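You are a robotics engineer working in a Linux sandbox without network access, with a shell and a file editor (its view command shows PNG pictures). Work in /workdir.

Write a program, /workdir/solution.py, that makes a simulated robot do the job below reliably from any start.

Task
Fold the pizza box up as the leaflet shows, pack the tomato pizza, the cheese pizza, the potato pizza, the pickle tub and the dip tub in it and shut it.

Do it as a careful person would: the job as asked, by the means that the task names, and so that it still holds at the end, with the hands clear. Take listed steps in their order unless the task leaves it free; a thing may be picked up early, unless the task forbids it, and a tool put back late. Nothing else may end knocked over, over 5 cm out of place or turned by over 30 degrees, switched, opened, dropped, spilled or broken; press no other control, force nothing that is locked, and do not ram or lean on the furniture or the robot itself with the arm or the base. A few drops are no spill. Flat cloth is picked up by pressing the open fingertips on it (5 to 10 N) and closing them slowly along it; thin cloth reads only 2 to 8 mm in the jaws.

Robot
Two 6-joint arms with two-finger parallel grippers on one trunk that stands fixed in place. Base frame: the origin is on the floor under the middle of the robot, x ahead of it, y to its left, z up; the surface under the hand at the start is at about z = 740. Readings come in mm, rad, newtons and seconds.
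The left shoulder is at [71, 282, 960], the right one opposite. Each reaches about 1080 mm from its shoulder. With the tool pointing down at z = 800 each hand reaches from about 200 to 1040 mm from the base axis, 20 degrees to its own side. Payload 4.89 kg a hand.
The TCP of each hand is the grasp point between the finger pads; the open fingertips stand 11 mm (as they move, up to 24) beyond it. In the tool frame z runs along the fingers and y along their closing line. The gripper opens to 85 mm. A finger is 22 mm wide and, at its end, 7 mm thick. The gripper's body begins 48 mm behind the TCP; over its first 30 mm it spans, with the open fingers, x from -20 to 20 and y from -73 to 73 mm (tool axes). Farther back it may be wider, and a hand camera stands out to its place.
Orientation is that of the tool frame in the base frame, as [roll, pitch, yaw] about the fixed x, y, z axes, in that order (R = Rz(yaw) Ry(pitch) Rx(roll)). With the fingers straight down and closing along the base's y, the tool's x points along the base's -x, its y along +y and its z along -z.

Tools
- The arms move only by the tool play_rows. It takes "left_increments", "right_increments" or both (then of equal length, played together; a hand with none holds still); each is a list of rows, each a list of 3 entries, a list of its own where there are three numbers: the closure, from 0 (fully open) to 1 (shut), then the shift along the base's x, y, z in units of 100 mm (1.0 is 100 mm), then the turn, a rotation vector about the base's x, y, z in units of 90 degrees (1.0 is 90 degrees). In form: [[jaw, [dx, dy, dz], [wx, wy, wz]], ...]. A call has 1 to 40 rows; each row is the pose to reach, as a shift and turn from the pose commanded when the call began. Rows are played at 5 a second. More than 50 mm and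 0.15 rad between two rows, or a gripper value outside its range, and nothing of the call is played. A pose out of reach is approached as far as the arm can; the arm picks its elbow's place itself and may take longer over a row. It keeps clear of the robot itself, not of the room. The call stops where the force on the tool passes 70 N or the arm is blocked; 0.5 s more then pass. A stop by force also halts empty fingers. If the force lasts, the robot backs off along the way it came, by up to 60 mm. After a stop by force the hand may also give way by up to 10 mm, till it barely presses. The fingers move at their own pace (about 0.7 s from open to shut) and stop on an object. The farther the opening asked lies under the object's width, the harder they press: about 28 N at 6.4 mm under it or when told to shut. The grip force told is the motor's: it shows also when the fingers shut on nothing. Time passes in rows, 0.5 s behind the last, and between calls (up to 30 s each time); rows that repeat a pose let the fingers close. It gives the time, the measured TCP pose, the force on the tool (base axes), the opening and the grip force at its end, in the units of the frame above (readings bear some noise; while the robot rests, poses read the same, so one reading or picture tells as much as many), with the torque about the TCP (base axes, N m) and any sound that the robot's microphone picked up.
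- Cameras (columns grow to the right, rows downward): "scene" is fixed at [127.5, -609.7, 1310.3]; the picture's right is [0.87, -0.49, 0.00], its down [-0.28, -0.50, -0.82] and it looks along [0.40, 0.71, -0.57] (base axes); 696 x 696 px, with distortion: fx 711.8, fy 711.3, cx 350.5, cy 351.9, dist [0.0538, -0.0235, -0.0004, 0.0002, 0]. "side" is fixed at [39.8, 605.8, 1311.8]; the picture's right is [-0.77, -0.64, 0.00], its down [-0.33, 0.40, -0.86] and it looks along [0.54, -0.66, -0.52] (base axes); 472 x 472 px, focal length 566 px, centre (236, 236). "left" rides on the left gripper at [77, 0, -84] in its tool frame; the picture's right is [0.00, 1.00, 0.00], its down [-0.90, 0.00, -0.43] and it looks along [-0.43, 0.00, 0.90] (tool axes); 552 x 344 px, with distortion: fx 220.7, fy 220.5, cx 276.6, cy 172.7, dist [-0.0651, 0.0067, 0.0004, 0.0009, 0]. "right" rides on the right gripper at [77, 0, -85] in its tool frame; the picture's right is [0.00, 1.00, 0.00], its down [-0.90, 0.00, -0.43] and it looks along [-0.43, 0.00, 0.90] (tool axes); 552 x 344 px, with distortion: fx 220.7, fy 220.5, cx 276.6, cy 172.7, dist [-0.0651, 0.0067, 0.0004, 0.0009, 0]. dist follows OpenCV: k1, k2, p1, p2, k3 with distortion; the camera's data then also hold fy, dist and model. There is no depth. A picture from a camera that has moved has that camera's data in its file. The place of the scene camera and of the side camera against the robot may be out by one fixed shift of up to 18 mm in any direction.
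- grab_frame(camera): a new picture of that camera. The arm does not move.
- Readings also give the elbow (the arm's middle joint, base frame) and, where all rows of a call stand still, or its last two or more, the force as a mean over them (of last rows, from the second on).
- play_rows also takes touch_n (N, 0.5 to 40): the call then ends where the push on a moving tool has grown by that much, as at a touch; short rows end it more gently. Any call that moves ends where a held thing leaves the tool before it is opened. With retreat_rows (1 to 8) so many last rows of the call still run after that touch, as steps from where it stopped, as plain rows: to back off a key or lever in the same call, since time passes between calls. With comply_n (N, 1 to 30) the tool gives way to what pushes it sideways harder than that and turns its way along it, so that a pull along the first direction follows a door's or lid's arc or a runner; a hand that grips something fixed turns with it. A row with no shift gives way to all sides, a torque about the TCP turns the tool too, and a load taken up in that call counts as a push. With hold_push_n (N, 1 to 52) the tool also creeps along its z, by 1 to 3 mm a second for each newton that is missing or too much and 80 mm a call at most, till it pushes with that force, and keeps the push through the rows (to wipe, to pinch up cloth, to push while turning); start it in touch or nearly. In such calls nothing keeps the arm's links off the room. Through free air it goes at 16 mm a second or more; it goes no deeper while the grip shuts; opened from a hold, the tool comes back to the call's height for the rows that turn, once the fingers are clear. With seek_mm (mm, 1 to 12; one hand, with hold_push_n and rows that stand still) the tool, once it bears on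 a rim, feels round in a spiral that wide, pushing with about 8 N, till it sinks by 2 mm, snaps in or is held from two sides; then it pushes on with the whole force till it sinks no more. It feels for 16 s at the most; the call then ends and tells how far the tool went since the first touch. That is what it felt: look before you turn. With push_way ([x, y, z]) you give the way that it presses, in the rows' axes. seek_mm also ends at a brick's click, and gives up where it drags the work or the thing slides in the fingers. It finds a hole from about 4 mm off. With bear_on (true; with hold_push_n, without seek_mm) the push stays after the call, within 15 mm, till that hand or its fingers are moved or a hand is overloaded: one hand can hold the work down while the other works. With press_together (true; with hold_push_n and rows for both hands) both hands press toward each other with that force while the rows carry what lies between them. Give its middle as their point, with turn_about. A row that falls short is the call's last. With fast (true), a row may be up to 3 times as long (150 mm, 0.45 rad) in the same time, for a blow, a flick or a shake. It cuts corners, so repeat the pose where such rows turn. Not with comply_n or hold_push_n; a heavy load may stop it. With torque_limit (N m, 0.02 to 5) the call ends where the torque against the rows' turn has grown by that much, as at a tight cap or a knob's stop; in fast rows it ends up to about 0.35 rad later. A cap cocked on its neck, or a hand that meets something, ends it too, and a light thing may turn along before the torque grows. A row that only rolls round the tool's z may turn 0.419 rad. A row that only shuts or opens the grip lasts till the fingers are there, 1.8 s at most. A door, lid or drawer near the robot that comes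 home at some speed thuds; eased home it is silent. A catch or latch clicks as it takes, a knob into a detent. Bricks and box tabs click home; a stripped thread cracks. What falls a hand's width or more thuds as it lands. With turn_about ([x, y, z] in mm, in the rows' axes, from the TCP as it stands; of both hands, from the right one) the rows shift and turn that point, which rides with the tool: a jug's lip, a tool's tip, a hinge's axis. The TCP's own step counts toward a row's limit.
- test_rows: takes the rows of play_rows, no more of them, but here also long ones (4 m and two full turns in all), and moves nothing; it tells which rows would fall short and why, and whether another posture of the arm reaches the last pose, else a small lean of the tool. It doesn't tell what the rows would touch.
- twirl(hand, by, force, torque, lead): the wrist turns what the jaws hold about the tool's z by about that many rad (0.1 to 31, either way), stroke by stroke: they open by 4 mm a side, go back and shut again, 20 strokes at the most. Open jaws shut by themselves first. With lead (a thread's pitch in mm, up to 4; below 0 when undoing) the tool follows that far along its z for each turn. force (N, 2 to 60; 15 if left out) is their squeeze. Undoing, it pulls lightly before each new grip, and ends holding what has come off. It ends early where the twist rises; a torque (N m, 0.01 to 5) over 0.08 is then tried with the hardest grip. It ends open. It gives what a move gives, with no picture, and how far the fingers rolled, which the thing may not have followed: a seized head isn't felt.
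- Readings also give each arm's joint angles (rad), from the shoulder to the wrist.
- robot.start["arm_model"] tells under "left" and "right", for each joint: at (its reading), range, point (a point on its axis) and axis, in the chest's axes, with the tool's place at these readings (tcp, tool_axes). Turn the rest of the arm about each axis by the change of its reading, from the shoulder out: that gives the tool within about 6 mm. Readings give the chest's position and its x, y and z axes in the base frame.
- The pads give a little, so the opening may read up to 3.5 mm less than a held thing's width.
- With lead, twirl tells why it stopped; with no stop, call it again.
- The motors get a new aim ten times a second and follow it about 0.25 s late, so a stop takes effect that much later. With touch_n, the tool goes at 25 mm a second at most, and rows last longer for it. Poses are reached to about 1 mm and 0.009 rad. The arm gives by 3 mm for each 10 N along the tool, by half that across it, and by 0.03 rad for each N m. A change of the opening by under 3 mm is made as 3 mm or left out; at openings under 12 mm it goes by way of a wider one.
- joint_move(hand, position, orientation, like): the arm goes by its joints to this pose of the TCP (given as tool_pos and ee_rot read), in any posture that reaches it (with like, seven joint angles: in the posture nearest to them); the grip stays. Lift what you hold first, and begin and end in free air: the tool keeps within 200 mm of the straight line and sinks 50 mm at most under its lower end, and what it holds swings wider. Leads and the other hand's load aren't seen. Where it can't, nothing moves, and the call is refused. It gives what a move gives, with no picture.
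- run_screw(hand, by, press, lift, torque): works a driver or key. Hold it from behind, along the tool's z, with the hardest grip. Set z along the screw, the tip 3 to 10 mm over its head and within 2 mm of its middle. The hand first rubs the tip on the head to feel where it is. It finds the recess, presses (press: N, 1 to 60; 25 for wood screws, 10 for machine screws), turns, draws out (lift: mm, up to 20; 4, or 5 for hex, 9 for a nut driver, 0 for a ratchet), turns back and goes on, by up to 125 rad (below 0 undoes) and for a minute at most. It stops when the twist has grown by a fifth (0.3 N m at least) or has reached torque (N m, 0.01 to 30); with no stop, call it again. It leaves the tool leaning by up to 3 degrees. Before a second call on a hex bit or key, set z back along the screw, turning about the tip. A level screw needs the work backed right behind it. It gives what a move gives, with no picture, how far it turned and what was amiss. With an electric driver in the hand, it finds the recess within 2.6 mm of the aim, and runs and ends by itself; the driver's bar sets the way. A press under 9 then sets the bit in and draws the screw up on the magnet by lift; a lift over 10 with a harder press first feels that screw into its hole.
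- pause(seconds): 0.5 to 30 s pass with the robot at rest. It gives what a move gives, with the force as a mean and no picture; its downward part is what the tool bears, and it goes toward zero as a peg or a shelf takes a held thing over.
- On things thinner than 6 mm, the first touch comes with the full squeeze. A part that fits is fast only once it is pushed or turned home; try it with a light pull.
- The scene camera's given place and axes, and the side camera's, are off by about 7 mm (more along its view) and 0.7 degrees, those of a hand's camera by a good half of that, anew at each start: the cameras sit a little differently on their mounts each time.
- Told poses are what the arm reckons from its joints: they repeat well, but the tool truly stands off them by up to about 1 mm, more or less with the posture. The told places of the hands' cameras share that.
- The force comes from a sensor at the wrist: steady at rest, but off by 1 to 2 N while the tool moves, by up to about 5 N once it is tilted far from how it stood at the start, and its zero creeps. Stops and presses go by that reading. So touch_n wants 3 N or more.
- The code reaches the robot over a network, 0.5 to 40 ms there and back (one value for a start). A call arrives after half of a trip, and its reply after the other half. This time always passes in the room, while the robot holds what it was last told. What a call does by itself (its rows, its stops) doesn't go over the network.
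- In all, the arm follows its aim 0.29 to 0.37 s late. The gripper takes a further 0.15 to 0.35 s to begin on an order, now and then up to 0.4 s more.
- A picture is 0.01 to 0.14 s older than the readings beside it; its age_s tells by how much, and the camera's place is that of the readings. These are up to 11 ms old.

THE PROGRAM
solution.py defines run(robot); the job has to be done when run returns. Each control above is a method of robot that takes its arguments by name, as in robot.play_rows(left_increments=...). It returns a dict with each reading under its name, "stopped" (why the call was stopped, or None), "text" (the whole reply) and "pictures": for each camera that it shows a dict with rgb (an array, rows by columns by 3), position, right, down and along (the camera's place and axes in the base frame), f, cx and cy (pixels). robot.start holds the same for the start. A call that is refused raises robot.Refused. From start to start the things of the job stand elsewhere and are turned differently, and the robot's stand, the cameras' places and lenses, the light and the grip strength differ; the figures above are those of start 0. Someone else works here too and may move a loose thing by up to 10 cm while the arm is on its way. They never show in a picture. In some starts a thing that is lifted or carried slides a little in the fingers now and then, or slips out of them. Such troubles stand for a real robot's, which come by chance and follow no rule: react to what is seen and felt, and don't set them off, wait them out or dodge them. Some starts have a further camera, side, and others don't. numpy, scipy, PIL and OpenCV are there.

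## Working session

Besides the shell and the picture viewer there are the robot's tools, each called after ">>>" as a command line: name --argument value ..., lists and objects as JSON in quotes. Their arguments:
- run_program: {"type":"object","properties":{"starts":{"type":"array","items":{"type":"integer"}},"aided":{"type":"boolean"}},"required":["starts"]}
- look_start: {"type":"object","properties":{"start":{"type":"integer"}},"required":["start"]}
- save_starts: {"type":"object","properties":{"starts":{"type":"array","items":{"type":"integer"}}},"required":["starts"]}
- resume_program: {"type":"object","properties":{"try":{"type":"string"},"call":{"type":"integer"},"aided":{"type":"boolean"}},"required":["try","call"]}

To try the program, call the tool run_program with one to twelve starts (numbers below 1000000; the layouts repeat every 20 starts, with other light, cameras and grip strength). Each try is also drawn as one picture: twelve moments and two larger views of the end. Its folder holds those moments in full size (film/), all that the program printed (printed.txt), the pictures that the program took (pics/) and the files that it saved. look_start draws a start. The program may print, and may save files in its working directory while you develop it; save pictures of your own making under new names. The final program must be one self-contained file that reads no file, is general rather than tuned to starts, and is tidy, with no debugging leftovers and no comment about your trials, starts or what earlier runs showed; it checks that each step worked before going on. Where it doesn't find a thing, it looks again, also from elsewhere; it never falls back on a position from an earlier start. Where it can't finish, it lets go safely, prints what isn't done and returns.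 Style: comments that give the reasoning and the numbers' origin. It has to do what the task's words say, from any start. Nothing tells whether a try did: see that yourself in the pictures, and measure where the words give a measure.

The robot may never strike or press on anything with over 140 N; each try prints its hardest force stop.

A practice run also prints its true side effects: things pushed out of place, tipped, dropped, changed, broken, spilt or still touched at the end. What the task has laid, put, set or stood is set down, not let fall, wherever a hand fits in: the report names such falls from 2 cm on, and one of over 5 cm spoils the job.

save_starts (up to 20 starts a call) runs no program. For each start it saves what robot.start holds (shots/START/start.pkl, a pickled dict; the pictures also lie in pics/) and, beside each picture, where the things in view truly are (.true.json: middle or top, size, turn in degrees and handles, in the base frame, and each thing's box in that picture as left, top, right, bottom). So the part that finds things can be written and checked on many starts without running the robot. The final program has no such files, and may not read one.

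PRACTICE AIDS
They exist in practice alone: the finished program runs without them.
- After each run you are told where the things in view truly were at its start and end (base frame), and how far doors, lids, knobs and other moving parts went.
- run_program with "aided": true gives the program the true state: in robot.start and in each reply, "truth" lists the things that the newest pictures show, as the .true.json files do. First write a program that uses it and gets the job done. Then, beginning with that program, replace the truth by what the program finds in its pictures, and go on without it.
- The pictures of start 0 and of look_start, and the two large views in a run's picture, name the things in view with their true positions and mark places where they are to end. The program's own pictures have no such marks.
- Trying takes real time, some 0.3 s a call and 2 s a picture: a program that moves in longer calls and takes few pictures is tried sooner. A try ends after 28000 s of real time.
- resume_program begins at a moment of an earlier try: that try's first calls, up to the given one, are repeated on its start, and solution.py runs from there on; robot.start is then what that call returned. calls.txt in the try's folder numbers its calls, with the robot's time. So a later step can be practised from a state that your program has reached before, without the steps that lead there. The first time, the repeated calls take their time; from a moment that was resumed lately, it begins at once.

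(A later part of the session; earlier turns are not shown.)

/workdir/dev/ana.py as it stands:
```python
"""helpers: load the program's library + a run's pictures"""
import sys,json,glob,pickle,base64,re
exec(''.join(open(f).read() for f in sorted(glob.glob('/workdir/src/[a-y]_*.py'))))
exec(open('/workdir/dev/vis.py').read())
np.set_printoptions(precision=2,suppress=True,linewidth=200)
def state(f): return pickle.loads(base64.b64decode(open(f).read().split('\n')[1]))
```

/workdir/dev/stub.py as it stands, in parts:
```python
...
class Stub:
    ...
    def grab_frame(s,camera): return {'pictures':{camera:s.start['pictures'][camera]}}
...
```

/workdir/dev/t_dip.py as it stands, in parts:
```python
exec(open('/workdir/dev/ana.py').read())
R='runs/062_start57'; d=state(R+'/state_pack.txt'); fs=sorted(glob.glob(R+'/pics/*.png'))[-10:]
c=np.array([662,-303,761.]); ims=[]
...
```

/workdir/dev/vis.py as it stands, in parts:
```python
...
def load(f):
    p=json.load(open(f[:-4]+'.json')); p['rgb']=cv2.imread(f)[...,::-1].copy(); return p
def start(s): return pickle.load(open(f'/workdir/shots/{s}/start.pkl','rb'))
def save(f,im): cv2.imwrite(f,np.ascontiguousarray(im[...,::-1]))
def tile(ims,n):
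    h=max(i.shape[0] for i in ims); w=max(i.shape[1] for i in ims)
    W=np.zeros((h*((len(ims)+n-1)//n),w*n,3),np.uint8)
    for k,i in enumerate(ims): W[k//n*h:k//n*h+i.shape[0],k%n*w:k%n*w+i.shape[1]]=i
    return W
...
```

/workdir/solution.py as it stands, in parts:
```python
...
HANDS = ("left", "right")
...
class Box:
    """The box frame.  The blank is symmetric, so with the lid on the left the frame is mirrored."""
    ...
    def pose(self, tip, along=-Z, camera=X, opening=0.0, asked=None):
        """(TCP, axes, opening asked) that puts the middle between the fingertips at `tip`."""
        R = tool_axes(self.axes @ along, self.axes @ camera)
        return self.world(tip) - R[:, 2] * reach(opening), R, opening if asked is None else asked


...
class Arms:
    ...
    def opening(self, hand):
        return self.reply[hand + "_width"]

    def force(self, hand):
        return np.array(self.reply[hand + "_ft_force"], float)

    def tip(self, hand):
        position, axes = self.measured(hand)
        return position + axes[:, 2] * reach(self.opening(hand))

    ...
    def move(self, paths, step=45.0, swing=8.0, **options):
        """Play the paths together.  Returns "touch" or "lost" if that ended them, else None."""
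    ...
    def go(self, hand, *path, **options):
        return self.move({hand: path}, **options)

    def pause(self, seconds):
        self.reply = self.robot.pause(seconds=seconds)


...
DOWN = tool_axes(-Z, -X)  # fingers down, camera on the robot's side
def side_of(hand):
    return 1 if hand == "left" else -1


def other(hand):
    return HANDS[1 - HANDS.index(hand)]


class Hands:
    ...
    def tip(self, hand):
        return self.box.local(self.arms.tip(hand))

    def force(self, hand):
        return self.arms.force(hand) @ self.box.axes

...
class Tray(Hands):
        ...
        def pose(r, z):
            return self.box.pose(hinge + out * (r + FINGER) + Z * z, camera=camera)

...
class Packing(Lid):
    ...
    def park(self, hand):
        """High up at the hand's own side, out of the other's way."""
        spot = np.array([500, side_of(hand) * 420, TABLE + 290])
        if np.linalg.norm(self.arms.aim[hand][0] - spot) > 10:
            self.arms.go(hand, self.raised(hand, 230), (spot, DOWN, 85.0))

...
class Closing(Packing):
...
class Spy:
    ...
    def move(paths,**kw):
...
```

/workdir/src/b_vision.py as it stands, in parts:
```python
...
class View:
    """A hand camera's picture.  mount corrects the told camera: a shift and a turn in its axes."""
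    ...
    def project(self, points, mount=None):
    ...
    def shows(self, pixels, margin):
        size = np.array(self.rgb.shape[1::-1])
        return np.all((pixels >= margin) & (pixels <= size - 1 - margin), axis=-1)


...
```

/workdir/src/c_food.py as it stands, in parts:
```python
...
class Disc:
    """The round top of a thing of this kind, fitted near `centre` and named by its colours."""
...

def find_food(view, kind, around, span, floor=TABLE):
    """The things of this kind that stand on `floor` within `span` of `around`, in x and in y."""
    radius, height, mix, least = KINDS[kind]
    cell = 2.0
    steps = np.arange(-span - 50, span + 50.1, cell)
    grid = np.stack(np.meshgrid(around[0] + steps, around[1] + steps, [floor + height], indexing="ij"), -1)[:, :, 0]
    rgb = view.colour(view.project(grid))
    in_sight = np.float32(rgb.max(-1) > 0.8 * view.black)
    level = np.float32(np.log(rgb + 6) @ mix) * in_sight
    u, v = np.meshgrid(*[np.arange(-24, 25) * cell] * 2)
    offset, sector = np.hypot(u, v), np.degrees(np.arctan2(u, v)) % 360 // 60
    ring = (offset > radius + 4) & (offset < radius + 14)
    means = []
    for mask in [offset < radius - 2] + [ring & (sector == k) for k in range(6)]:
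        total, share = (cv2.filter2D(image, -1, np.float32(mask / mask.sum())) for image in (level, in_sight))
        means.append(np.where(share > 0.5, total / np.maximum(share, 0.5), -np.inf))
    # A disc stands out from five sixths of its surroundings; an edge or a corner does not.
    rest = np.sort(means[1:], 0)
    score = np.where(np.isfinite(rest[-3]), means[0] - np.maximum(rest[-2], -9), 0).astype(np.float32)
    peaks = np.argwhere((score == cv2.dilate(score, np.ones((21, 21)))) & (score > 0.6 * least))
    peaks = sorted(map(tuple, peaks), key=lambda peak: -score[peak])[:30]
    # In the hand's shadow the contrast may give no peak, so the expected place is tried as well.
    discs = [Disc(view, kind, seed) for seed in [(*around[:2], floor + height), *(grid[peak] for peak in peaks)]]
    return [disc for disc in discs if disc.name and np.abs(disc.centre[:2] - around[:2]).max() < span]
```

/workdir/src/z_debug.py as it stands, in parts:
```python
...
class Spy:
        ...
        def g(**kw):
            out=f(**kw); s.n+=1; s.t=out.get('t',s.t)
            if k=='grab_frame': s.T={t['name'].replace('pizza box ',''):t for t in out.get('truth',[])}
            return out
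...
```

```bash
cd /workdir && cat > dev/t_dip2.py <<'E'
exec(open('/workdir/dev/ana.py').read())
src=open('src/c_food.py').read(); src=src[src.index('def find_food'):].replace("    peaks = sorted(","    global DBG; DBG=grid,score,peaks\n    peaks = sorted("); exec(src)
R='runs/062_start57'; d=state(R+'/state_pack.txt'); fs=sorted(glob.glob(R+'/pics/*.png'))[-10:]
c=np.array([662,-303,761.])
for f in fs:
    h=f.split('_')[-1][:-4]; v=View(load(f),h,d['mounts'][h]); u=v.project(c)
    if not v.shows(u,10): continue
    find_food(v,'dip tub',(700,0),500); g,s,P=DBG; dist=np.linalg.norm(g-c,axis=-1); k=np.unravel_index(dist.argmin(),dist.shape)
    P=sorted(map(tuple,P),key=lambda p:-s[p]); i=int(np.argmin([dist[p] for p in P]))
    print(f[-13:],'score %.3f'%s[k],'n',len(P),'rank',i,g[P[i]]-c,'%.3f'%s[P[i]],Disc(v,'dip tub',g[P[i]]).name)
E
python dev/t_dip2.py
```

```text
258_right.png score 0.080 n 49 rank 31 [0. 1. 0.] 0.083 dip tub
/260_left.png score 0.139 n 63 rank 25 [-2. -1.  0.] 0.142 dip tub
261_right.png score 0.165 n 47 rank 13 [-2. -1.  0.] 0.168 dip tub
/263_left.png score 0.076 n 54 rank 31 [ 4. -1.  0.] 0.078 dip tub
264_right.png score 0.006 n 57 rank 45 [ 8. -5.  0.] 0.052 None
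/267_left.png score 0.070 n 62 rank 36 [ 0. -1.  0.] 0.070 dip tub
268_right.png score 0.129 n 52 rank 22 [ 0. -1.  0.] 0.129 dip tub
/270_left.png score 0.070 n 58 rank 43 [ 4. -1.  0.] 0.073 dip tub
271_right.png score 0.084 n 70 rank 43 [0. 1. 0.] 0.085 dip tub
```

```bash
cd /workdir && cat > dev/e_grip.py <<'E'
def run(robot):
    j=Closing(robot); a=j.arms; T={t['name']:t for t in robot.start['truth']}
    for h in HANDS: j.park(h)
    a.move({h:[(np.array([670,side_of(h)*180,1030.]),DOWN,85.)] for h in HANDS})
    for c in HANDS: T.update({t['name']:t for t in robot.grab_frame(camera=c)['truth']})
    vals={424:(49.5,48.5,47.5),459:(49,48,47),463:(48.5,47.5,46.5)}[int(T['pizza box']['centre'][0])]
    for n,g in zip(('tomato pizza','cheese pizza','potato pizza'),vals):
        c=T[n]['centre']; h='left' if c[1]>0 else 'right'; j.park(other(h)); out=[]
        f=Box(*c[:2],180,mirror=False); P=lambda z,w,x=0: f.pose((x,0,z),opening=58,asked=w)
        rd=lambda r: out.append('%.1f/%.1f%s'%(a.opening(h),a.reply[h+'_grip_force'],'L' if r else ''))
        a.go(h,P(200,72),P(30,72))
        for k in range(3):
            a.go(h,P(5,72),step=8); rd(a.go(h,(None,None,g))); a.go(h,P(17,g),step=6); rd(a.go(h,P(30,g),P(30,g,40),P(30,g),step=28))
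            a.go(h,P(5,g),step=6); a.go(h,(None,None,72.)); out.append('|')
        a.go(h,P(200,72)); print(n[:3],g,*out)
E
cat src/[a-i]_*.py dev/e_grip.py > solution.py
```

```text
(no output)
```

>>> run_program --starts '[31,33,20]' --aided true

```text
start 31: the program ran to its end; ended at 99 s after 67 calls; force stops 0; side effects: pz potato broken; picture: runs/064_start31/film.png
truly, at the start (base frame, mm): pizza box middle [424.0, 160.0, 741.0], turned 7.0 degrees; tomato pizza middle [699.0, 132.0, 750.0], turned 115.0 degrees; pizza box inside top [423.0, 161.0, 743.0], turned 7.0 degrees; cheese pizza middle [646.0, 26.0, 750.0], turned -10.0 degrees; potato pizza middle [597.0, -68.0, 750.0], turned -82.0 degrees; pickle tub middle [720.0, 227.0, 750.0], turned 50.0 degrees; dip tub middle [650.0, -208.0, 750.0], turned -101.0 degrees; pizza box right back ear middle [520.0, 288.0, 741.0], turned to 0.0 degrees (shut 90.0, open 0.0); small croquette middle [470.0, -365.0, 759.0], turned -90.0 degrees; pizza box right lid wing middle [496.0, 401.0, 741.0], turned to 0.0 degrees (shut 90.0, open 0.0); pizza box right side middle [534.0, 173.0, 741.0], turned to -0.0 degrees (shut 90.0, open 0.0); chicken bite middle [392.0, -360.0, 758.0], turned -90.0 degrees; cheese potato price card middle [782.0, 518.0, 781.0], turned -90.0 degrees; pizza box inner wall middle [445.0, -11.0, 741.0], turned to 0.0 degrees (shut 90.0, open 0.0); pizza box back wall middle [409.0, 275.0, 741.0], turned to -0.0 degrees (shut 90.0, open 0.0); pizza box wall top middle [441.0, 17.0, 741.0], turned to 0.0 degrees (shut 90.0, open 0.0)
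truly, at the end (base frame, mm): pizza box middle [424.0, 160.0, 741.0], turned 7.0 degrees; tomato pizza middle [699.0, 132.0, 750.0], turned 115.0 degrees; pizza box inside top [423.0, 161.0, 743.0], turned 7.0 degrees; cheese pizza middle [646.0, 26.0, 750.0], turned -10.0 degrees; potato pizza middle [597.0, -67.0, 746.0], turned -79.0 degrees; pickle tub middle [720.0, 227.0, 750.0], turned 50.0 degrees; dip tub middle [650.0, -208.0, 750.0], turned -101.0 degrees; pizza box right front ear middle [548.0, 57.0, 741.0], turned to -0.0 degrees (shut 90.0, open 0.0); pizza box inner wall middle [445.0, -11.0, 741.0], turned to 0.0 degrees (shut 90.0, open 0.0); pizza box wall top middle [441.0, 17.0, 741.0], turned to 0.0 degrees (shut 90.0, open 0.0); pizza box right lid wing middle [496.0, 401.0, 741.0], turned to 0.0 degrees (shut 90.0, open 0.0); pizza box front wall middle [438.0, 44.0, 741.0], turned to -0.0 degrees (shut 90.0, open 0.0); pizza box lid middle [396.0, 385.0, 741.0], turned to -0.0 degrees (shut 90.0, open 0.0); leaflet middle [884.0, -21.0, 873.0], turned -90.0 degrees; pizza box right back ear middle [520.0, 288.0, 741.0], turned to 0.0 degrees (shut 90.0, open 0.0); pizza box lid flap middle [383.0, 491.0, 741.0], turned to 0.0 degrees (shut 90.0, open 0.0)
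truly, parts that move: pizza box right back ear turns from 90 (shut) to 0 (open) degrees: 0 at the start, 0 to 0 on the way, 0 at the end; pizza box right lid wing turns from 90 (shut) to 0 (open) degrees: 0 at the start, 0 to 0 on the way, 0 at the end; pizza box right side turns from 90 (shut) to 0 (open) degrees: -0 at the start, -0 to -0 on the way, -0 at the end; pizza box inner wall turns from 90 (shut) to 0 (open) degrees: 0 at the start, 0 to 0 on the way, 0 at the end; pizza box back wall turns from 90 (shut) to 0 (open) degrees: -0 at the start, -0 to -0 on the way, -0 at the end; pizza box wall top turns from 90 (shut) to 0 (open) degrees: 0 at the start, 0 to 0 on the way, 0 at the end; pizza box lid turns from 90 (shut) to 0 (open) degrees: -0 at the start, -0 to -0 on the way, -0 at the end; pizza box lid flap turns from 90 (shut) to 0 (open) degrees: 0 at the start, 0 to 0 on the way, 0 at the end
tom 49.5 51.5/2.9 51.2/2.5 | 50.7/3.2 50.7/2.6 | 51.5/3.8 50.7/2.6 |
che 48.5 50.4/3.4 49.9/2.3 | 49.7/3.4 49.7/3.0 | 49.9/3.7 49.9/2.8 |
pot 47.5 49.9/4.8 49.7/2.8 | 48.1/0.3 46.3/0.0 | 48.1/1.0 47.6/0.0 |

start 33: the program ran to its end; ended at 97 s after 67 calls; force stops 0; side effects: none; picture: runs/064_start33/film.png
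truly, at the start (base frame, mm): pizza box middle [459.0, -48.0, 741.0], turned 159.0 degrees; tomato pizza middle [697.0, 52.0, 750.0], turned -72.0 degrees; pizza box inside top [459.0, -50.0, 743.0], turned 159.0 degrees; cheese pizza middle [726.0, -78.0, 750.0], turned 173.0 degrees; potato pizza middle [694.0, -168.0, 750.0], turned 1.0 degrees; pickle tub middle [696.0, 156.0, 750.0], turned 97.0 degrees; dip tub middle [603.0, -250.0, 750.0], turned 53.0 degrees; pizza box left lid wing middle [473.0, -300.0, 741.0], turned to 0.0 degrees (shut 90.0, open 0.0); small croquette middle [470.0, -465.0, 759.0], turned -90.0 degrees; pizza box lid middle [379.0, -261.0, 741.0], turned to 0.0 degrees (shut 90.0, open 0.0); pizza box left back ear middle [522.0, -196.0, 741.0], turned to 0.0 degrees (shut 90.0, open 0.0); chicken bite middle [392.0, -460.0, 758.0], turned -90.0 degrees; pizza box lid flap middle [342.0, -361.0, 741.0], turned to 0.0 degrees (shut 90.0, open 0.0); pizza box back wall middle [418.0, -157.0, 741.0], turned to -0.0 degrees (shut 90.0, open 0.0); chicken bite middle [392.0, -527.0, 758.0], turned -90.0 degrees; glazed rib middle [470.0, -564.0, 758.0], turned -90.0 degrees
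truly, at the end (base frame, mm): pizza box middle [459.0, -48.0, 741.0], turned 159.0 degrees; tomato pizza middle [709.0, 53.0, 750.0], turned -78.0 degrees; pizza box inside top [459.0, -50.0, 743.0], turned 159.0 degrees; cheese pizza middle [726.0, -78.0, 750.0], turned 169.0 degrees; potato pizza middle [693.0, -168.0, 750.0], turned 1.0 degrees; pickle tub middle [696.0, 156.0, 750.0], turned 97.0 degrees; dip tub middle [603.0, -250.0, 750.0], turned 53.0 degrees; leaflet middle [879.0, -45.0, 873.0], turned -90.0 degrees; pizza box left side middle [563.0, -87.0, 741.0], turned to 0.0 degrees (shut 90.0, open 0.0); pizza box left back ear middle [522.0, -196.0, 741.0], turned to 0.0 degrees (shut 90.0, open 0.0); potato rack middle [602.0, 475.0, 765.0], turned -90.0 degrees; pizza box left front ear middle [605.0, 22.0, 741.0], turned to -0.0 degrees (shut 90.0, open 0.0); pizza box left lid wing middle [473.0, -300.0, 741.0], turned to 0.0 degrees (shut 90.0, open 0.0); pizza box back wall middle [418.0, -157.0, 741.0], turned to -0.0 degrees (shut 90.0, open 0.0); card holder middle [781.0, 533.0, 811.0], turned -90.0 degrees; pizza box front wall middle [500.0, 61.0, 741.0], turned to -0.0 degrees (shut 90.0, open 0.0)
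truly, parts that move: pizza box left lid wing turns from 90 (shut) to 0 (open) degrees: 0 at the start, 0 to 0 on the way, 0 at the end; pizza box lid turns from 90 (shut) to 0 (open) degrees: 0 at the start, 0 to 0 on the way, 0 at the end; pizza box left back ear turns from 90 (shut) to 0 (open) degrees: 0 at the start, 0 to 0 on the way, 0 at the end; pizza box lid flap turns from 90 (shut) to 0 (open) degrees: 0 at the start, 0 to 0 on the way, 0 at the end; pizza box back wall turns from 90 (shut) to 0 (open) degrees: -0 at the start, -0 to -0 on the way, -0 at the end; pizza box left side turns from 90 (shut) to 0 (open) degrees: 0 at the start, 0 to 0 on the way, 0 at the end; pizza box inner wall turns from 90 (shut) to 0 (open) degrees: 0 at the start, 0 to 0 on the way, 0 at the end; pizza box left front ear turns from 90 (shut) to 0 (open) degrees: -0 at the start, -0 to -0 on the way, -0 at the end
tom 49 51.2/4.1 50.8/2.3 | 51.2/3.7 50.8/1.9 | 51.2/3.2 48.8/0.1L |
che 48 50.5/3.7 50.5/2.4 | 50.5/3.3 47.5/0.2 | 49.2/1.9 49.2/2.1 |
pot 47 49.2/4.7 49.2/4.0 | 50.0/4.2 49.5/3.3 | 49.5/4.9 49.2/3.5 |

start 20: the program ran to its end; ended at 100 s after 67 calls; force stops 0; side effects: none; picture: runs/064_start20/film.png
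truly, at the start (base frame, mm): pizza box middle [463.0, 76.0, 741.0], turned 148.0 degrees; tomato pizza middle [693.0, 111.0, 750.0], turned 94.0 degrees; pizza box inside top [462.0, 75.0, 743.0], turned 148.0 degrees; cheese pizza middle [654.0, 22.0, 750.0], turned 177.0 degrees; potato pizza middle [672.0, -62.0, 750.0], turned 176.0 degrees; pickle tub middle [717.0, 243.0, 750.0], turned 5.0 degrees; dip tub middle [600.0, -226.0, 750.0], turned 106.0 degrees; pizza box inner wall middle [553.0, 222.0, 741.0], turned to 0.0 degrees (shut 90.0, open 0.0); pizza box wall top middle [538.0, 199.0, 741.0], turned to -0.0 degrees (shut 90.0, open 0.0); pizza box right front ear middle [430.0, 235.0, 741.0], turned to -0.0 degrees (shut 90.0, open 0.0); pizza box front wall middle [524.0, 175.0, 741.0], turned to -0.0 degrees (shut 90.0, open 0.0); pizza box left front ear middle [619.0, 118.0, 741.0], turned to -0.0 degrees (shut 90.0, open 0.0); pizza box right side middle [368.0, 135.0, 741.0], turned to 0.0 degrees (shut 90.0, open 0.0); potato rack middle [602.0, 575.0, 765.0], turned -90.0 degrees; round tub lid middle [669.0, -470.0, 745.0], turned -90.0 degrees; sauce tub middle [582.0, -470.0, 755.0], turned -90.0 degrees
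truly, at the end (base frame, mm): pizza box middle [463.0, 76.0, 741.0], turned 148.0 degrees; tomato pizza middle [693.0, 111.0, 750.0], turned 94.0 degrees; pizza box inside top [462.0, 75.0, 743.0], turned 148.0 degrees; cheese pizza middle [721.0, 23.0, 750.0], turned 179.0 degrees; potato pizza middle [673.0, -62.0, 750.0], turned 176.0 degrees; pickle tub middle [717.0, 243.0, 750.0], turned 5.0 degrees; dip tub middle [600.0, -226.0, 750.0], turned 106.0 degrees; leaflet middle [872.0, 32.0, 873.0], turned -90.0 degrees; pizza box left side middle [557.0, 18.0, 741.0], turned to 0.0 degrees (shut 90.0, open 0.0); pizza box left back ear middle [497.0, -80.0, 741.0], turned to 0.0 degrees (shut 90.0, open 0.0); pizza box left front ear middle [619.0, 118.0, 741.0], turned to -0.0 degrees (shut 90.0, open 0.0); potato rack middle [602.0, 575.0, 765.0], turned -90.0 degrees; pizza box left lid wing middle [428.0, -173.0, 741.0], turned to 0.0 degrees (shut 90.0, open 0.0); pizza box back wall middle [402.0, -23.0, 741.0], turned to -0.0 degrees (shut 90.0, open 0.0); pizza box right front ear middle [430.0, 235.0, 741.0], turned to -0.0 degrees (shut 90.0, open 0.0); pizza box inner wall middle [553.0, 222.0, 741.0], turned to 0.0 degrees (shut 90.0, open 0.0)
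truly, parts that move: pizza box inner wall turns from 90 (shut) to 0 (open) degrees: 0 at the start, 0 to 0 on the way, 0 at the end; pizza box wall top turns from 90 (shut) to 0 (open) degrees: -0 at the start, -0 to -0 on the way, -0 at the end; pizza box right front ear turns from 90 (shut) to 0 (open) degrees: -0 at the start, -0 to -0 on the way, -0 at the end; pizza box front wall turns from 90 (shut) to 0 (open) degrees: -0 at the start, -0 to -0 on the way, -0 at the end; pizza box left front ear turns from 90 (shut) to 0 (open) degrees: -0 at the start, -0 to -0 on the way, -0 at the end; pizza box right side turns from 90 (shut) to 0 (open) degrees: 0 at the start, 0 to 0 on the way, 0 at the end; pizza box left side turns from 90 (shut) to 0 (open) degrees: 0 at the start, 0 to 0 on the way, 0 at the end; pizza box left back ear turns from 90 (shut) to 0 (open) degrees: 0 at the start, 0 to 0 on the way, 0 at the end
tom 48.5 50.5/3.0 50.2/2.6 | 50.5/3.3 50.5/2.9 | 50.9/3.5 50.5/2.8 |
che 47.5 47.9/0.1 47.9/0.1 | 47.9/0.0 47.9/0.1 | 47.9/0.0 47.9/0.0 |
pot 46.5 48.6/4.8 48.6/4.0 | 49.8/4.6 49.0/3.2 | 49.0/4.7 49.0/3.8 |
```

```bash
cd /workdir && ls runs/064_start31/film runs/042_start65/film | tr '\n' ' '; python - <<'E'
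exec(open('dev/vis.py').read())
ims=[]
for R,c in (('064_start31',(597,-67,750)),):
    cam=json.load(open(sorted(glob.glob(f'runs/{R}/pics/000_scene.json'))[0]))
    u=project(cam,np.array([c],float))[0].astype(int)
    for f in sorted(glob.glob(f'runs/{R}/film/*.png'))[-6:]:
        im=cv2.imread(f)[...,::-1]; k=im.shape[0]/(2*cam['cy']); x,y=(u*1).astype(int)
        ims.append(cv2.resize(im[y-45:y+25,x-35:x+35],None,fx=3,fy=3,interpolation=cv2.INTER_CUBIC))
save('pics/v.png',tile(ims,6))
E
grep -h -i "potato pizza" runs/042_start*/printed.txt | head -3 | cut -c1-200
```

```text
runs/042_start65/film: 00_0s.png 01_7s.png 02_7s.png 03_14s.png 04_19s.png 05_19s.png 06_25s.png 07_25s.png 08_32s.png 09_38s.png 10_38s.png 11_38s.png  runs/064_start31/film: 00_0s.png 01_11s.png 02_17s.png 03_27s.png 04_39s.png 05_45s.png 06_55s.png 07_61s.png 08_73s.png 09_84s.png 10_89s.png 11_99s.png 
```

View /workdir/pics/v.png

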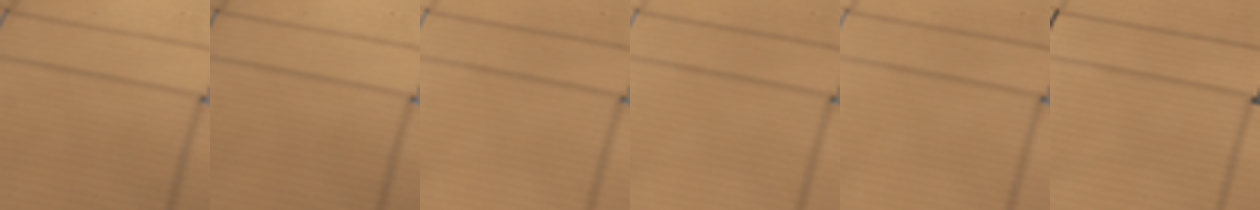

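View /workdir/runs/064_start31/film.png

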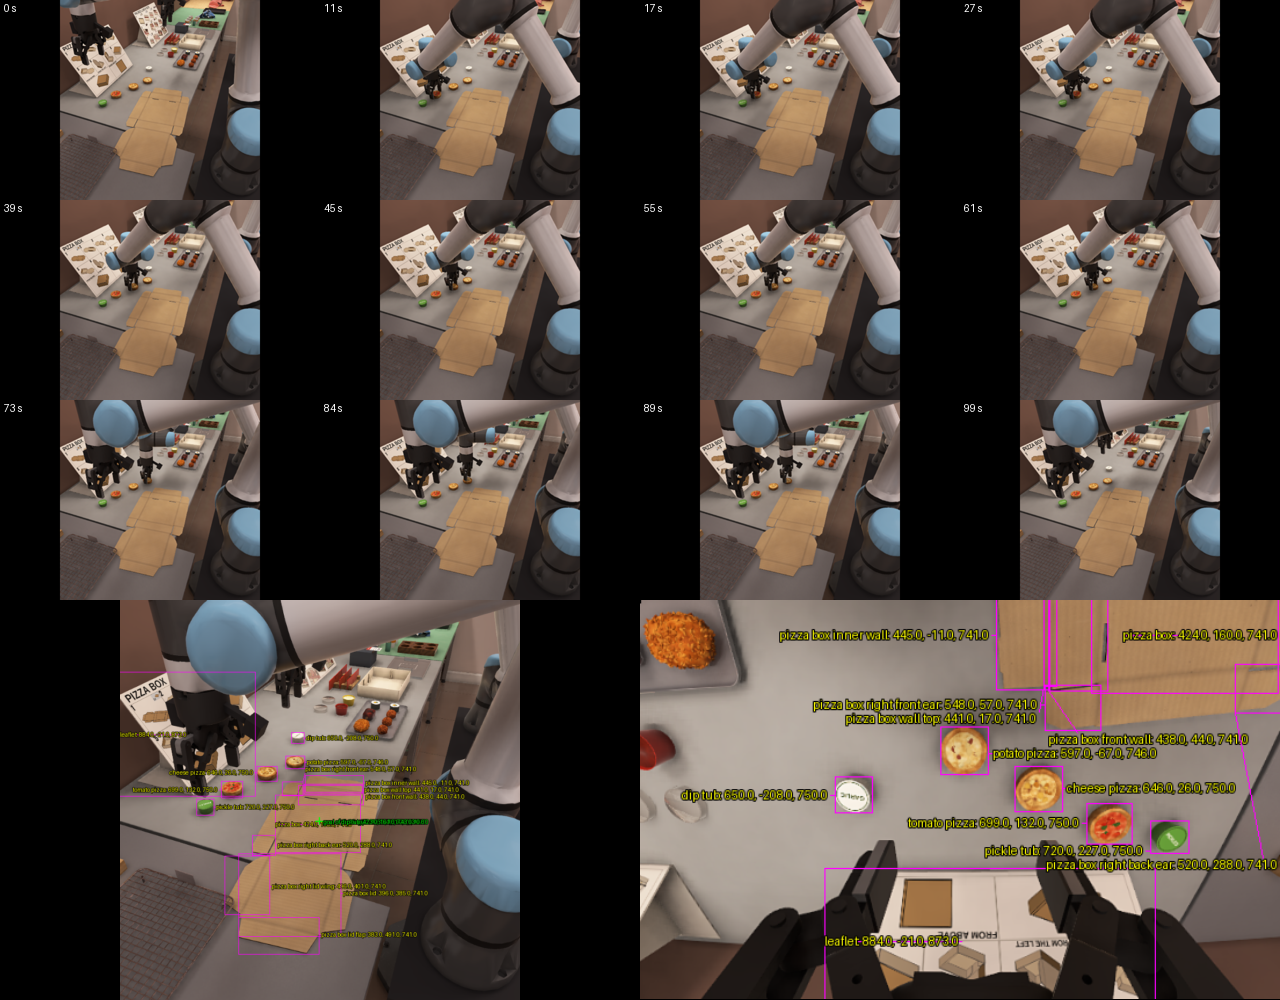

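```bash
cd /workdir && sed -n 44,58p runs/064_start31/calls.txt | tr '\n' ';'; cat > dev/e_grip2.py <<'E'
def run(robot):
    j=Closing(robot); a=j.arms; h='right'; g=47.5
    f=Box(597,-68,180,mirror=False); P=lambda z,w,x=0: f.pose((x,0,z),opening=58,asked=w)
    a.aim[h]=P(30,72)
    def rd(tag,r):
        T={t['name']:t for t in robot.grab_frame(camera=h)['truth']}; t=T.get('potato pizza',{})
        print(tag,'%.1f/%.1f'%(a.opening(h),a.reply[h+'_grip_force']),r or '','z%.1f'%(a.tip(h)[2]-740),'Fz%.1f'%a.force(h)[2],t.get('centre',[0]*3)[2],t.get('tilt'),end='; ')
    for k in range(3):
        rd('dn',a.go(h,P(5,72),step=8)); rd('grip',a.go(h,(None,None,g))); rd('lift',a.go(h,P(17,g),step=6)); rd('mv',a.go(h,P(30,g),P(30,g,40),P(30,g),step=28))
        rd('set',a.go(h,P(5,g),step=6)); rd('open',a.go(h,(None,None,72.))); print()
E
cat src/[a-i]_*.py dev/e_grip2.py > solution.py
```

```text
44 61.1 s play_rows;45 62.4 s play_rows;46 64.0 s play_rows;47 66.9 s play_rows;48 70.1 s play_rows;49 71.5 s play_rows;50 72.8 s play_rows;51 73.8 s play_rows;52 75.5 s play_rows;53 77.1 s play_rows;54 78.4 s play_rows;55 79.2 s play_rows;56 81.3 s play_rows;57 82.1 s play_rows;58 83.8 s play_rows;
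```

>>> resume_program --try "064_start31" --call 48 --aided true

```text
start 31: the program ran to its end; ended at 96 s after 36 calls; force stops 0; side effects: none; picture: runs/065_start31/film.png
truly, at the start (base frame, mm): pizza box middle [424.0, 160.0, 741.0], turned 7.0 degrees; tomato pizza middle [699.0, 132.0, 750.0], turned 115.0 degrees; pizza box inside top [423.0, 161.0, 743.0], turned 7.0 degrees; cheese pizza middle [646.0, 26.0, 750.0], turned -10.0 degrees; potato pizza middle [597.0, -68.0, 750.0], turned -82.0 degrees; pickle tub middle [720.0, 227.0, 750.0], turned 50.0 degrees; dip tub middle [650.0, -208.0, 750.0], turned -101.0 degrees; pizza box right back ear middle [520.0, 288.0, 741.0], turned to 0.0 degrees (shut 90.0, open 0.0); small croquette middle [470.0, -365.0, 759.0], turned -90.0 degrees; pizza box right lid wing middle [496.0, 401.0, 741.0], turned to 0.0 degrees (shut 90.0, open 0.0); pizza box right side middle [534.0, 173.0, 741.0], turned to -0.0 degrees (shut 90.0, open 0.0); chicken bite middle [392.0, -360.0, 758.0], turned -90.0 degrees; cheese potato price card middle [782.0, 518.0, 781.0], turned -90.0 degrees; pizza box inner wall middle [445.0, -11.0, 741.0], turned to 0.0 degrees (shut 90.0, open 0.0); pizza box back wall middle [409.0, 275.0, 741.0], turned to -0.0 degrees (shut 90.0, open 0.0); pizza box wall top middle [441.0, 17.0, 741.0], turned to 0.0 degrees (shut 90.0, open 0.0)
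truly, at the end (base frame, mm): pizza box middle [424.0, 160.0, 741.0], turned 7.0 degrees; tomato pizza middle [699.0, 132.0, 750.0], turned 115.0 degrees; pizza box inside top [423.0, 161.0, 743.0], turned 7.0 degrees; cheese pizza middle [646.0, 26.0, 750.0], turned -10.0 degrees; potato pizza middle [597.0, -68.0, 750.0], turned -81.0 degrees; pickle tub middle [720.0, 227.0, 750.0], turned 50.0 degrees; dip tub middle [650.0, -208.0, 750.0], turned -101.0 degrees; pizza box right front ear middle [548.0, 57.0, 741.0], turned to -0.0 degrees (shut 90.0, open 0.0); pizza box inner wall middle [445.0, -11.0, 741.0], turned to 0.0 degrees (shut 90.0, open 0.0); pizza box wall top middle [441.0, 17.0, 741.0], turned to 0.0 degrees (shut 90.0, open 0.0); pizza box front wall middle [438.0, 44.0, 741.0], turned to -0.0 degrees (shut 90.0, open 0.0); pizza box right side middle [534.0, 173.0, 741.0], turned to -0.0 degrees (shut 90.0, open 0.0); pizza box left front ear middle [328.0, 29.0, 741.0], turned to -0.0 degrees (shut 90.0, open 0.0); leaflet middle [884.0, -21.0, 873.0], turned -90.0 degrees; pizza box right lid wing middle [496.0, 401.0, 741.0], turned to 0.0 degrees (shut 90.0, open 0.0); pizza box lid middle [396.0, 385.0, 741.0], turned to -0.0 degrees (shut 90.0, open 0.0)
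truly, parts that move: pizza box right back ear turns from 90 (shut) to 0 (open) degrees: 0 at the start, 0 to 0 on the way, 0 at the end; pizza box right lid wing turns from 90 (shut) to 0 (open) degrees: 0 at the start, 0 to 0 on the way, 0 at the end; pizza box right side turns from 90 (shut) to 0 (open) degrees: -0 at the start, -0 to -0 on the way, -0 at the end; pizza box inner wall turns from 90 (shut) to 0 (open) degrees: 0 at the start, 0 to 0 on the way, 0 at the end; pizza box back wall turns from 90 (shut) to 0 (open) degrees: -0 at the start, -0 to -0 on the way, -0 at the end; pizza box wall top turns from 90 (shut) to 0 (open) degrees: 0 at the start, 0 to 0 on the way, 0 at the end; pizza box lid turns from 90 (shut) to 0 (open) degrees: -0 at the start, -0 to -0 on the way, -0 at the end; pizza box lid flap turns from 90 (shut) to 0 (open) degrees: 0 at the start, 0 to 0 on the way, 0 at the end
dn 71.2/0.1  z8.7 Fz0.4 750.0 0; grip 49.1/2.5  z3.3 Fz0.5 750.0 0; lift 49.1/2.2  z15.0 Fz-1.3 761.0 0; mv 49.1/2.4  z28.1 Fz-1.0 774.0 0; set 49.7/2.7  z3.7 Fz0.3 750.0 0; open 72.0/0.0  z9.3 Fz-0.1 750.0 0; 
dn 72.0/0.0  z9.3 Fz0.1 750.0 0; grip 49.1/3.1  z3.7 Fz2.3 750.0 0; lift 48.9/3.0  z15.3 Fz-1.3 761.0 0; mv 48.9/3.4  z27.8 Fz-1.3 774.0 0; set 48.9/3.2  z3.6 Fz0.4 750.0 0; open 72.0/0.0  z9.3 Fz-0.2 750.0 0; 
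dn 72.0/0.1  z9.3 Fz-0.2 750.0 0; grip 49.7/3.6  z4.4 Fz2.2 750.0 0; lift 49.1/2.4  z15.5 Fz-1.4 761.0 0; mv 49.1/3.0  z27.5 Fz-1.3 773.0 0; set 49.1/3.0  z3.7 Fz1.8 750.0 0; open 72.3/0.0  z9.4 Fz-0.3 750.0 0;
```

```bash
cd /workdir && python - <<'E'
import re,glob
for R in sorted(glob.glob('runs/064_*')):
    t=[float(l.split()[1]) for l in open(R+'/calls.txt')]; print(R,' '.join('%.1f'%(b-a) for a,b in zip(t,t[1:]) ))
for R in sorted(glob.glob('runs/062_*'))+['runs/060_start6']:
    L=open(R+'/log.txt').read().split('\n'); T={int(l.split()[0]):float(l.split()[1]) for l in open(R+'/calls.txt')}
    out=[]
    for l in L:
        m=re.match(r'(\d+) \d+ +pick .*w(5[0-3]\.\d/[\d.]+) ?(lost)?',l)
        if m and int(m[1]) in T: out.append('%.1fs %s%s'%(T[int(m[1])]-T[int(m[1])-1],m[2],'L' if m[3] else ''))
    print(R,out)
E
```

```text
runs/064_start20 2.1 2.1 0.0 0.1 2.3 2.1 1.5 1.4 1.1 1.7 1.7 1.3 0.9 1.5 1.1 1.7 1.8 1.5 0.9 1.4 1.1 1.7 1.7 1.3 1.7 2.1 1.4 1.5 1.1 1.7 1.7 1.5 0.9 1.7 1.0 1.7 1.7 1.5 0.9 1.5 1.0 1.7 1.7 1.3 1.7 2.9 3.3 1.4 1.3 1.1 1.7 1.7 1.5 0.9 1.2 1.1 1.7 1.7 1.5 0.9 1.5 1.1 1.6 1.7 1.5 1.7
runs/064_start31 1.8 2.1 0.0 0.1 2.2 2.0 1.5 1.2 1.1 1.6 1.7 1.2 0.9 1.9 1.1 1.6 1.7 1.2 0.8 1.3 1.0 1.7 1.6 1.3 1.6 2.1 1.4 1.2 1.1 1.6 1.7 1.2 0.9 1.9 1.0 1.7 1.6 1.2 0.9 1.4 1.1 1.6 1.6 1.3 1.6 2.9 3.2 1.4 1.3 1.0 1.7 1.6 1.3 0.8 2.1 0.8 1.7 1.6 2.8 0.9 1.4 1.1 1.6 2.5 1.3 1.6
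runs/064_start33 1.4 2.9 0.0 0.0 2.2 2.2 1.5 1.2 1.9 1.6 1.6 1.2 0.8 1.2 1.1 1.6 1.6 1.2 0.8 1.4 2.2 1.0 1.8 1.2 1.6 2.9 3.4 1.4 1.4 1.0 1.7 1.6 1.2 0.8 1.4 1.8 1.6 1.6 1.2 0.8 1.5 1.0 1.6 1.6 1.4 1.6 2.1 1.4 1.2 1.0 1.7 1.6 1.2 0.8 1.4 1.0 1.6 1.6 1.3 0.8 1.2 1.0 1.6 1.7 1.2 1.6
runs/062_start20 ['1.3s 52.4/2.8', '1.5s 52.1/2.5']
runs/062_start22 ['2.4s 51.6/2.2', '2.1s 51.6/1.9', '2.3s 51.3/2.7', '1.2s 51.6/2.2']
runs/062_start29 ['1.3s 51.5/2.9', '1.5s 51.5/2.8', '1.2s 51.5/2.7']
runs/062_start31 []
runs/062_start33 []
runs/062_start35 ['2.2s 51.5/2.8', '2.1s 51.5/2.9', '2.5s 52.1/0.9']
runs/062_start57 []
runs/062_start7 ['1.2s 51.5/2.8', '1.4s 51.5/3.7', '1.4s 51.2/2.5']
runs/060_start6 ['2.0s 52.6/4.1', '1.4s 51.5/2.4', '2.0s 52.6/4.6']
```

```bash
cd /workdir
cat > dev/e_grip.py <<'E'
def run(robot):
    j=Closing(robot); a=j.arms; T={t['name']:t for t in robot.start['truth']}; F=open('log.txt','w')
    for h in HANDS: j.park(h)
    a.move({h:[(np.array([670,side_of(h)*180,1030.]),DOWN,85.)] for h in HANDS})
    def truth(cs=HANDS):
        for c in cs: T.update({t['name']:t for t in robot.grab_frame(camera=c)['truth']})
    truth()
    for n,style in zip(('tomato pizza','cheese pizza','potato pizza'),'ABC'):
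        c=T[n]['centre']; h='left' if c[1]>0 else 'right'; j.park(other(h)); g=49.0
        f=Box(*c[:2],180,mirror=False); P=lambda z,w,x=0: f.pose((x,0,z),opening=58,asked=w)
        def do(tag,*p,**kw):
            t=a.reply['t']; r=a.go(h,*p,**kw); R=a.reply
            print(tag,'%.1fs %.1f/%.1f%s'%(R['t']-t,a.opening(h),R[h+'_grip_force'],'L' if r else ''),end='  ',file=F)
            open('text.txt','a').write(style+tag+'\n'+R['text']+'\n')
        a.go(h,P(200,72),P(45,72)); a.pause(3); truth([h]); f=Box(*T[n]['centre'][:2],180,mirror=False); a.go(h,P(45,72))
        for k in range(10):
            print('\n',style,end=' ',file=F)
            if style=='A': a.go(h,P(5,72),step=8); do('g',(None,None,g))
            if style=='B': a.go(h,P(8,72),step=8); do('g',P(5,g),P(5.3,g),P(5,g))
            if style=='C': a.go(h,P(8,72),step=8); do('g',P(7,67),P(6.5,62),P(6,57),P(5.5,53),P(5,g),P(5.3,g),P(5,g))
            do('l',P(17,g),step=6); do('s',P(5,g),step=6); a.go(h,(None,None,72.))
        a.go(h,P(200,72))
E
cat src/[a-i]_*.py dev/e_grip.py > solution.py
```

```text
(no output)
```

>>> run_program --starts '[31,33]' --aided true

```text
start 31: the program ran to its end; ended at 230 s after 172 calls; force stops 0; side effects: none; picture: runs/066_start31/film.png
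truly, at the start (base frame, mm): pizza box middle [424.0, 160.0, 741.0], turned 7.0 degrees; tomato pizza middle [699.0, 132.0, 750.0], turned 115.0 degrees; pizza box inside top [423.0, 161.0, 743.0], turned 7.0 degrees; cheese pizza middle [646.0, 26.0, 750.0], turned -10.0 degrees; potato pizza middle [597.0, -68.0, 750.0], turned -82.0 degrees; pickle tub middle [720.0, 227.0, 750.0], turned 50.0 degrees; dip tub middle [650.0, -208.0, 750.0], turned -101.0 degrees; pizza box right back ear middle [520.0, 288.0, 741.0], turned to 0.0 degrees (shut 90.0, open 0.0); small croquette middle [470.0, -365.0, 759.0], turned -90.0 degrees; pizza box right lid wing middle [496.0, 401.0, 741.0], turned to 0.0 degrees (shut 90.0, open 0.0); pizza box right side middle [534.0, 173.0, 741.0], turned to -0.0 degrees (shut 90.0, open 0.0); chicken bite middle [392.0, -360.0, 758.0], turned -90.0 degrees; cheese potato price card middle [782.0, 518.0, 781.0], turned -90.0 degrees; pizza box inner wall middle [445.0, -11.0, 741.0], turned to 0.0 degrees (shut 90.0, open 0.0); pizza box back wall middle [409.0, 275.0, 741.0], turned to -0.0 degrees (shut 90.0, open 0.0); pizza box wall top middle [441.0, 17.0, 741.0], turned to 0.0 degrees (shut 90.0, open 0.0)
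truly, at the end (base frame, mm): pizza box middle [424.0, 160.0, 741.0], turned 7.0 degrees; tomato pizza middle [699.0, 132.0, 750.0], turned 115.0 degrees; pizza box inside top [423.0, 161.0, 743.0], turned 7.0 degrees; cheese pizza middle [645.0, 26.0, 750.0], turned -11.0 degrees; potato pizza middle [595.0, -68.0, 750.0], turned -79.0 degrees; pickle tub middle [720.0, 227.0, 750.0], turned 50.0 degrees; dip tub middle [650.0, -208.0, 750.0], turned -101.0 degrees; pizza box right front ear middle [548.0, 57.0, 741.0], turned to -0.0 degrees (shut 90.0, open 0.0); pizza box inner wall middle [445.0, -11.0, 741.0], turned to 0.0 degrees (shut 90.0, open 0.0); pizza box wall top middle [441.0, 17.0, 741.0], turned to 0.0 degrees (shut 90.0, open 0.0); pizza box right lid wing middle [496.0, 401.0, 741.0], turned to 0.0 degrees (shut 90.0, open 0.0); pizza box front wall middle [438.0, 44.0, 741.0], turned to -0.0 degrees (shut 90.0, open 0.0); pizza box lid middle [396.0, 385.0, 741.0], turned to -0.0 degrees (shut 90.0, open 0.0); leaflet middle [884.0, -21.0, 873.0], turned -90.0 degrees; pizza box right back ear middle [520.0, 288.0, 741.0], turned to 0.0 degrees (shut 90.0, open 0.0); pizza box lid flap middle [383.0, 491.0, 741.0], turned to 0.0 degrees (shut 90.0, open 0.0)
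truly, parts that move: pizza box right back ear turns from 90 (shut) to 0 (open) degrees: 0 at the start, 0 to 0 on the way, 0 at the end; pizza box right lid wing turns from 90 (shut) to 0 (open) degrees: 0 at the start, 0 to 0 on the way, 0 at the end; pizza box right side turns from 90 (shut) to 0 (open) degrees: -0 at the start, -0 to -0 on the way, -0 at the end; pizza box inner wall turns from 90 (shut) to 0 (open) degrees: 0 at the start, 0 to 0 on the way, 0 at the end; pizza box back wall turns from 90 (shut) to 0 (open) degrees: -0 at the start, -0 to -0 on the way, -0 at the end; pizza box wall top turns from 90 (shut) to 0 (open) degrees: 0 at the start, 0 to 0 on the way, 0 at the end; pizza box lid turns from 90 (shut) to 0 (open) degrees: -0 at the start, -0 to -0 on the way, -0 at the end; pizza box lid flap turns from 90 (shut) to 0 (open) degrees: 0 at the start, 0 to 0 on the way, 0 at the end

start 33: the program ran to its end; ended at 218 s after 172 calls; force stops 0; side effects: none; picture: runs/066_start33/film.png
truly, at the start (base frame, mm): pizza box middle [459.0, -48.0, 741.0], turned 159.0 degrees; tomato pizza middle [697.0, 52.0, 750.0], turned -72.0 degrees; pizza box inside top [459.0, -50.0, 743.0], turned 159.0 degrees; cheese pizza middle [726.0, -78.0, 750.0], turned 173.0 degrees; potato pizza middle [694.0, -168.0, 750.0], turned 1.0 degrees; pickle tub middle [696.0, 156.0, 750.0], turned 97.0 degrees; dip tub middle [603.0, -250.0, 750.0], turned 53.0 degrees; pizza box left lid wing middle [473.0, -300.0, 741.0], turned to 0.0 degrees (shut 90.0, open 0.0); small croquette middle [470.0, -465.0, 759.0], turned -90.0 degrees; pizza box lid middle [379.0, -261.0, 741.0], turned to 0.0 degrees (shut 90.0, open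 0.0); pizza box left back ear middle [522.0, -196.0, 741.0], turned to 0.0 degrees (shut 90.0, open 0.0); chicken bite middle [392.0, -460.0, 758.0], turned -90.0 degrees; pizza box lid flap middle [342.0, -361.0, 741.0], turned to 0.0 degrees (shut 90.0, open 0.0); pizza box back wall middle [418.0, -157.0, 741.0], turned to -0.0 degrees (shut 90.0, open 0.0); chicken bite middle [392.0, -527.0, 758.0], turned -90.0 degrees; glazed rib middle [470.0, -564.0, 758.0], turned -90.0 degrees
truly, at the end (base frame, mm): pizza box middle [459.0, -48.0, 741.0], turned 159.0 degrees; tomato pizza middle [696.0, 52.0, 750.0], turned -73.0 degrees; pizza box inside top [459.0, -50.0, 743.0], turned 159.0 degrees; cheese pizza middle [725.0, -78.0, 750.0], turned 171.0 degrees; potato pizza middle [693.0, -168.0, 750.0], turned 1.0 degrees; pickle tub middle [696.0, 156.0, 750.0], turned 97.0 degrees; dip tub middle [603.0, -250.0, 750.0], turned 53.0 degrees; leaflet middle [879.0, -45.0, 873.0], turned -90.0 degrees; pizza box left side middle [563.0, -87.0, 741.0], turned to 0.0 degrees (shut 90.0, open 0.0); pizza box left back ear middle [522.0, -196.0, 741.0], turned to 0.0 degrees (shut 90.0, open 0.0); potato rack middle [602.0, 475.0, 765.0], turned -90.0 degrees; pizza box left front ear middle [605.0, 22.0, 741.0], turned to -0.0 degrees (shut 90.0, open 0.0); pizza box left lid wing middle [473.0, -300.0, 741.0], turned to 0.0 degrees (shut 90.0, open 0.0); pizza box back wall middle [418.0, -157.0, 741.0], turned to -0.0 degrees (shut 90.0, open 0.0); pizza box front wall middle [500.0, 61.0, 741.0], turned to -0.0 degrees (shut 90.0, open 0.0); pizza box wall top middle [510.0, 87.0, 741.0], turned to -0.0 degrees (shut 90.0, open 0.0)
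truly, parts that move: pizza box left lid wing turns from 90 (shut) to 0 (open) degrees: 0 at the start, 0 to 0 on the way, 0 at the end; pizza box lid turns from 90 (shut) to 0 (open) degrees: 0 at the start, 0 to 0 on the way, 0 at the end; pizza box left back ear turns from 90 (shut) to 0 (open) degrees: 0 at the start, 0 to 0 on the way, 0 at the end; pizza box lid flap turns from 90 (shut) to 0 (open) degrees: 0 at the start, 0 to 0 on the way, 0 at the end; pizza box back wall turns from 90 (shut) to 0 (open) degrees: -0 at the start, -0 to -0 on the way, -0 at the end; pizza box left side turns from 90 (shut) to 0 (open) degrees: 0 at the start, 0 to 0 on the way, 0 at the end; pizza box inner wall turns from 90 (shut) to 0 (open) degrees: 0 at the start, 0 to 0 on the way, 0 at the end; pizza box left front ear turns from 90 (shut) to 0 (open) degrees: -0 at the start, -0 to -0 on the way, -0 at the end
```

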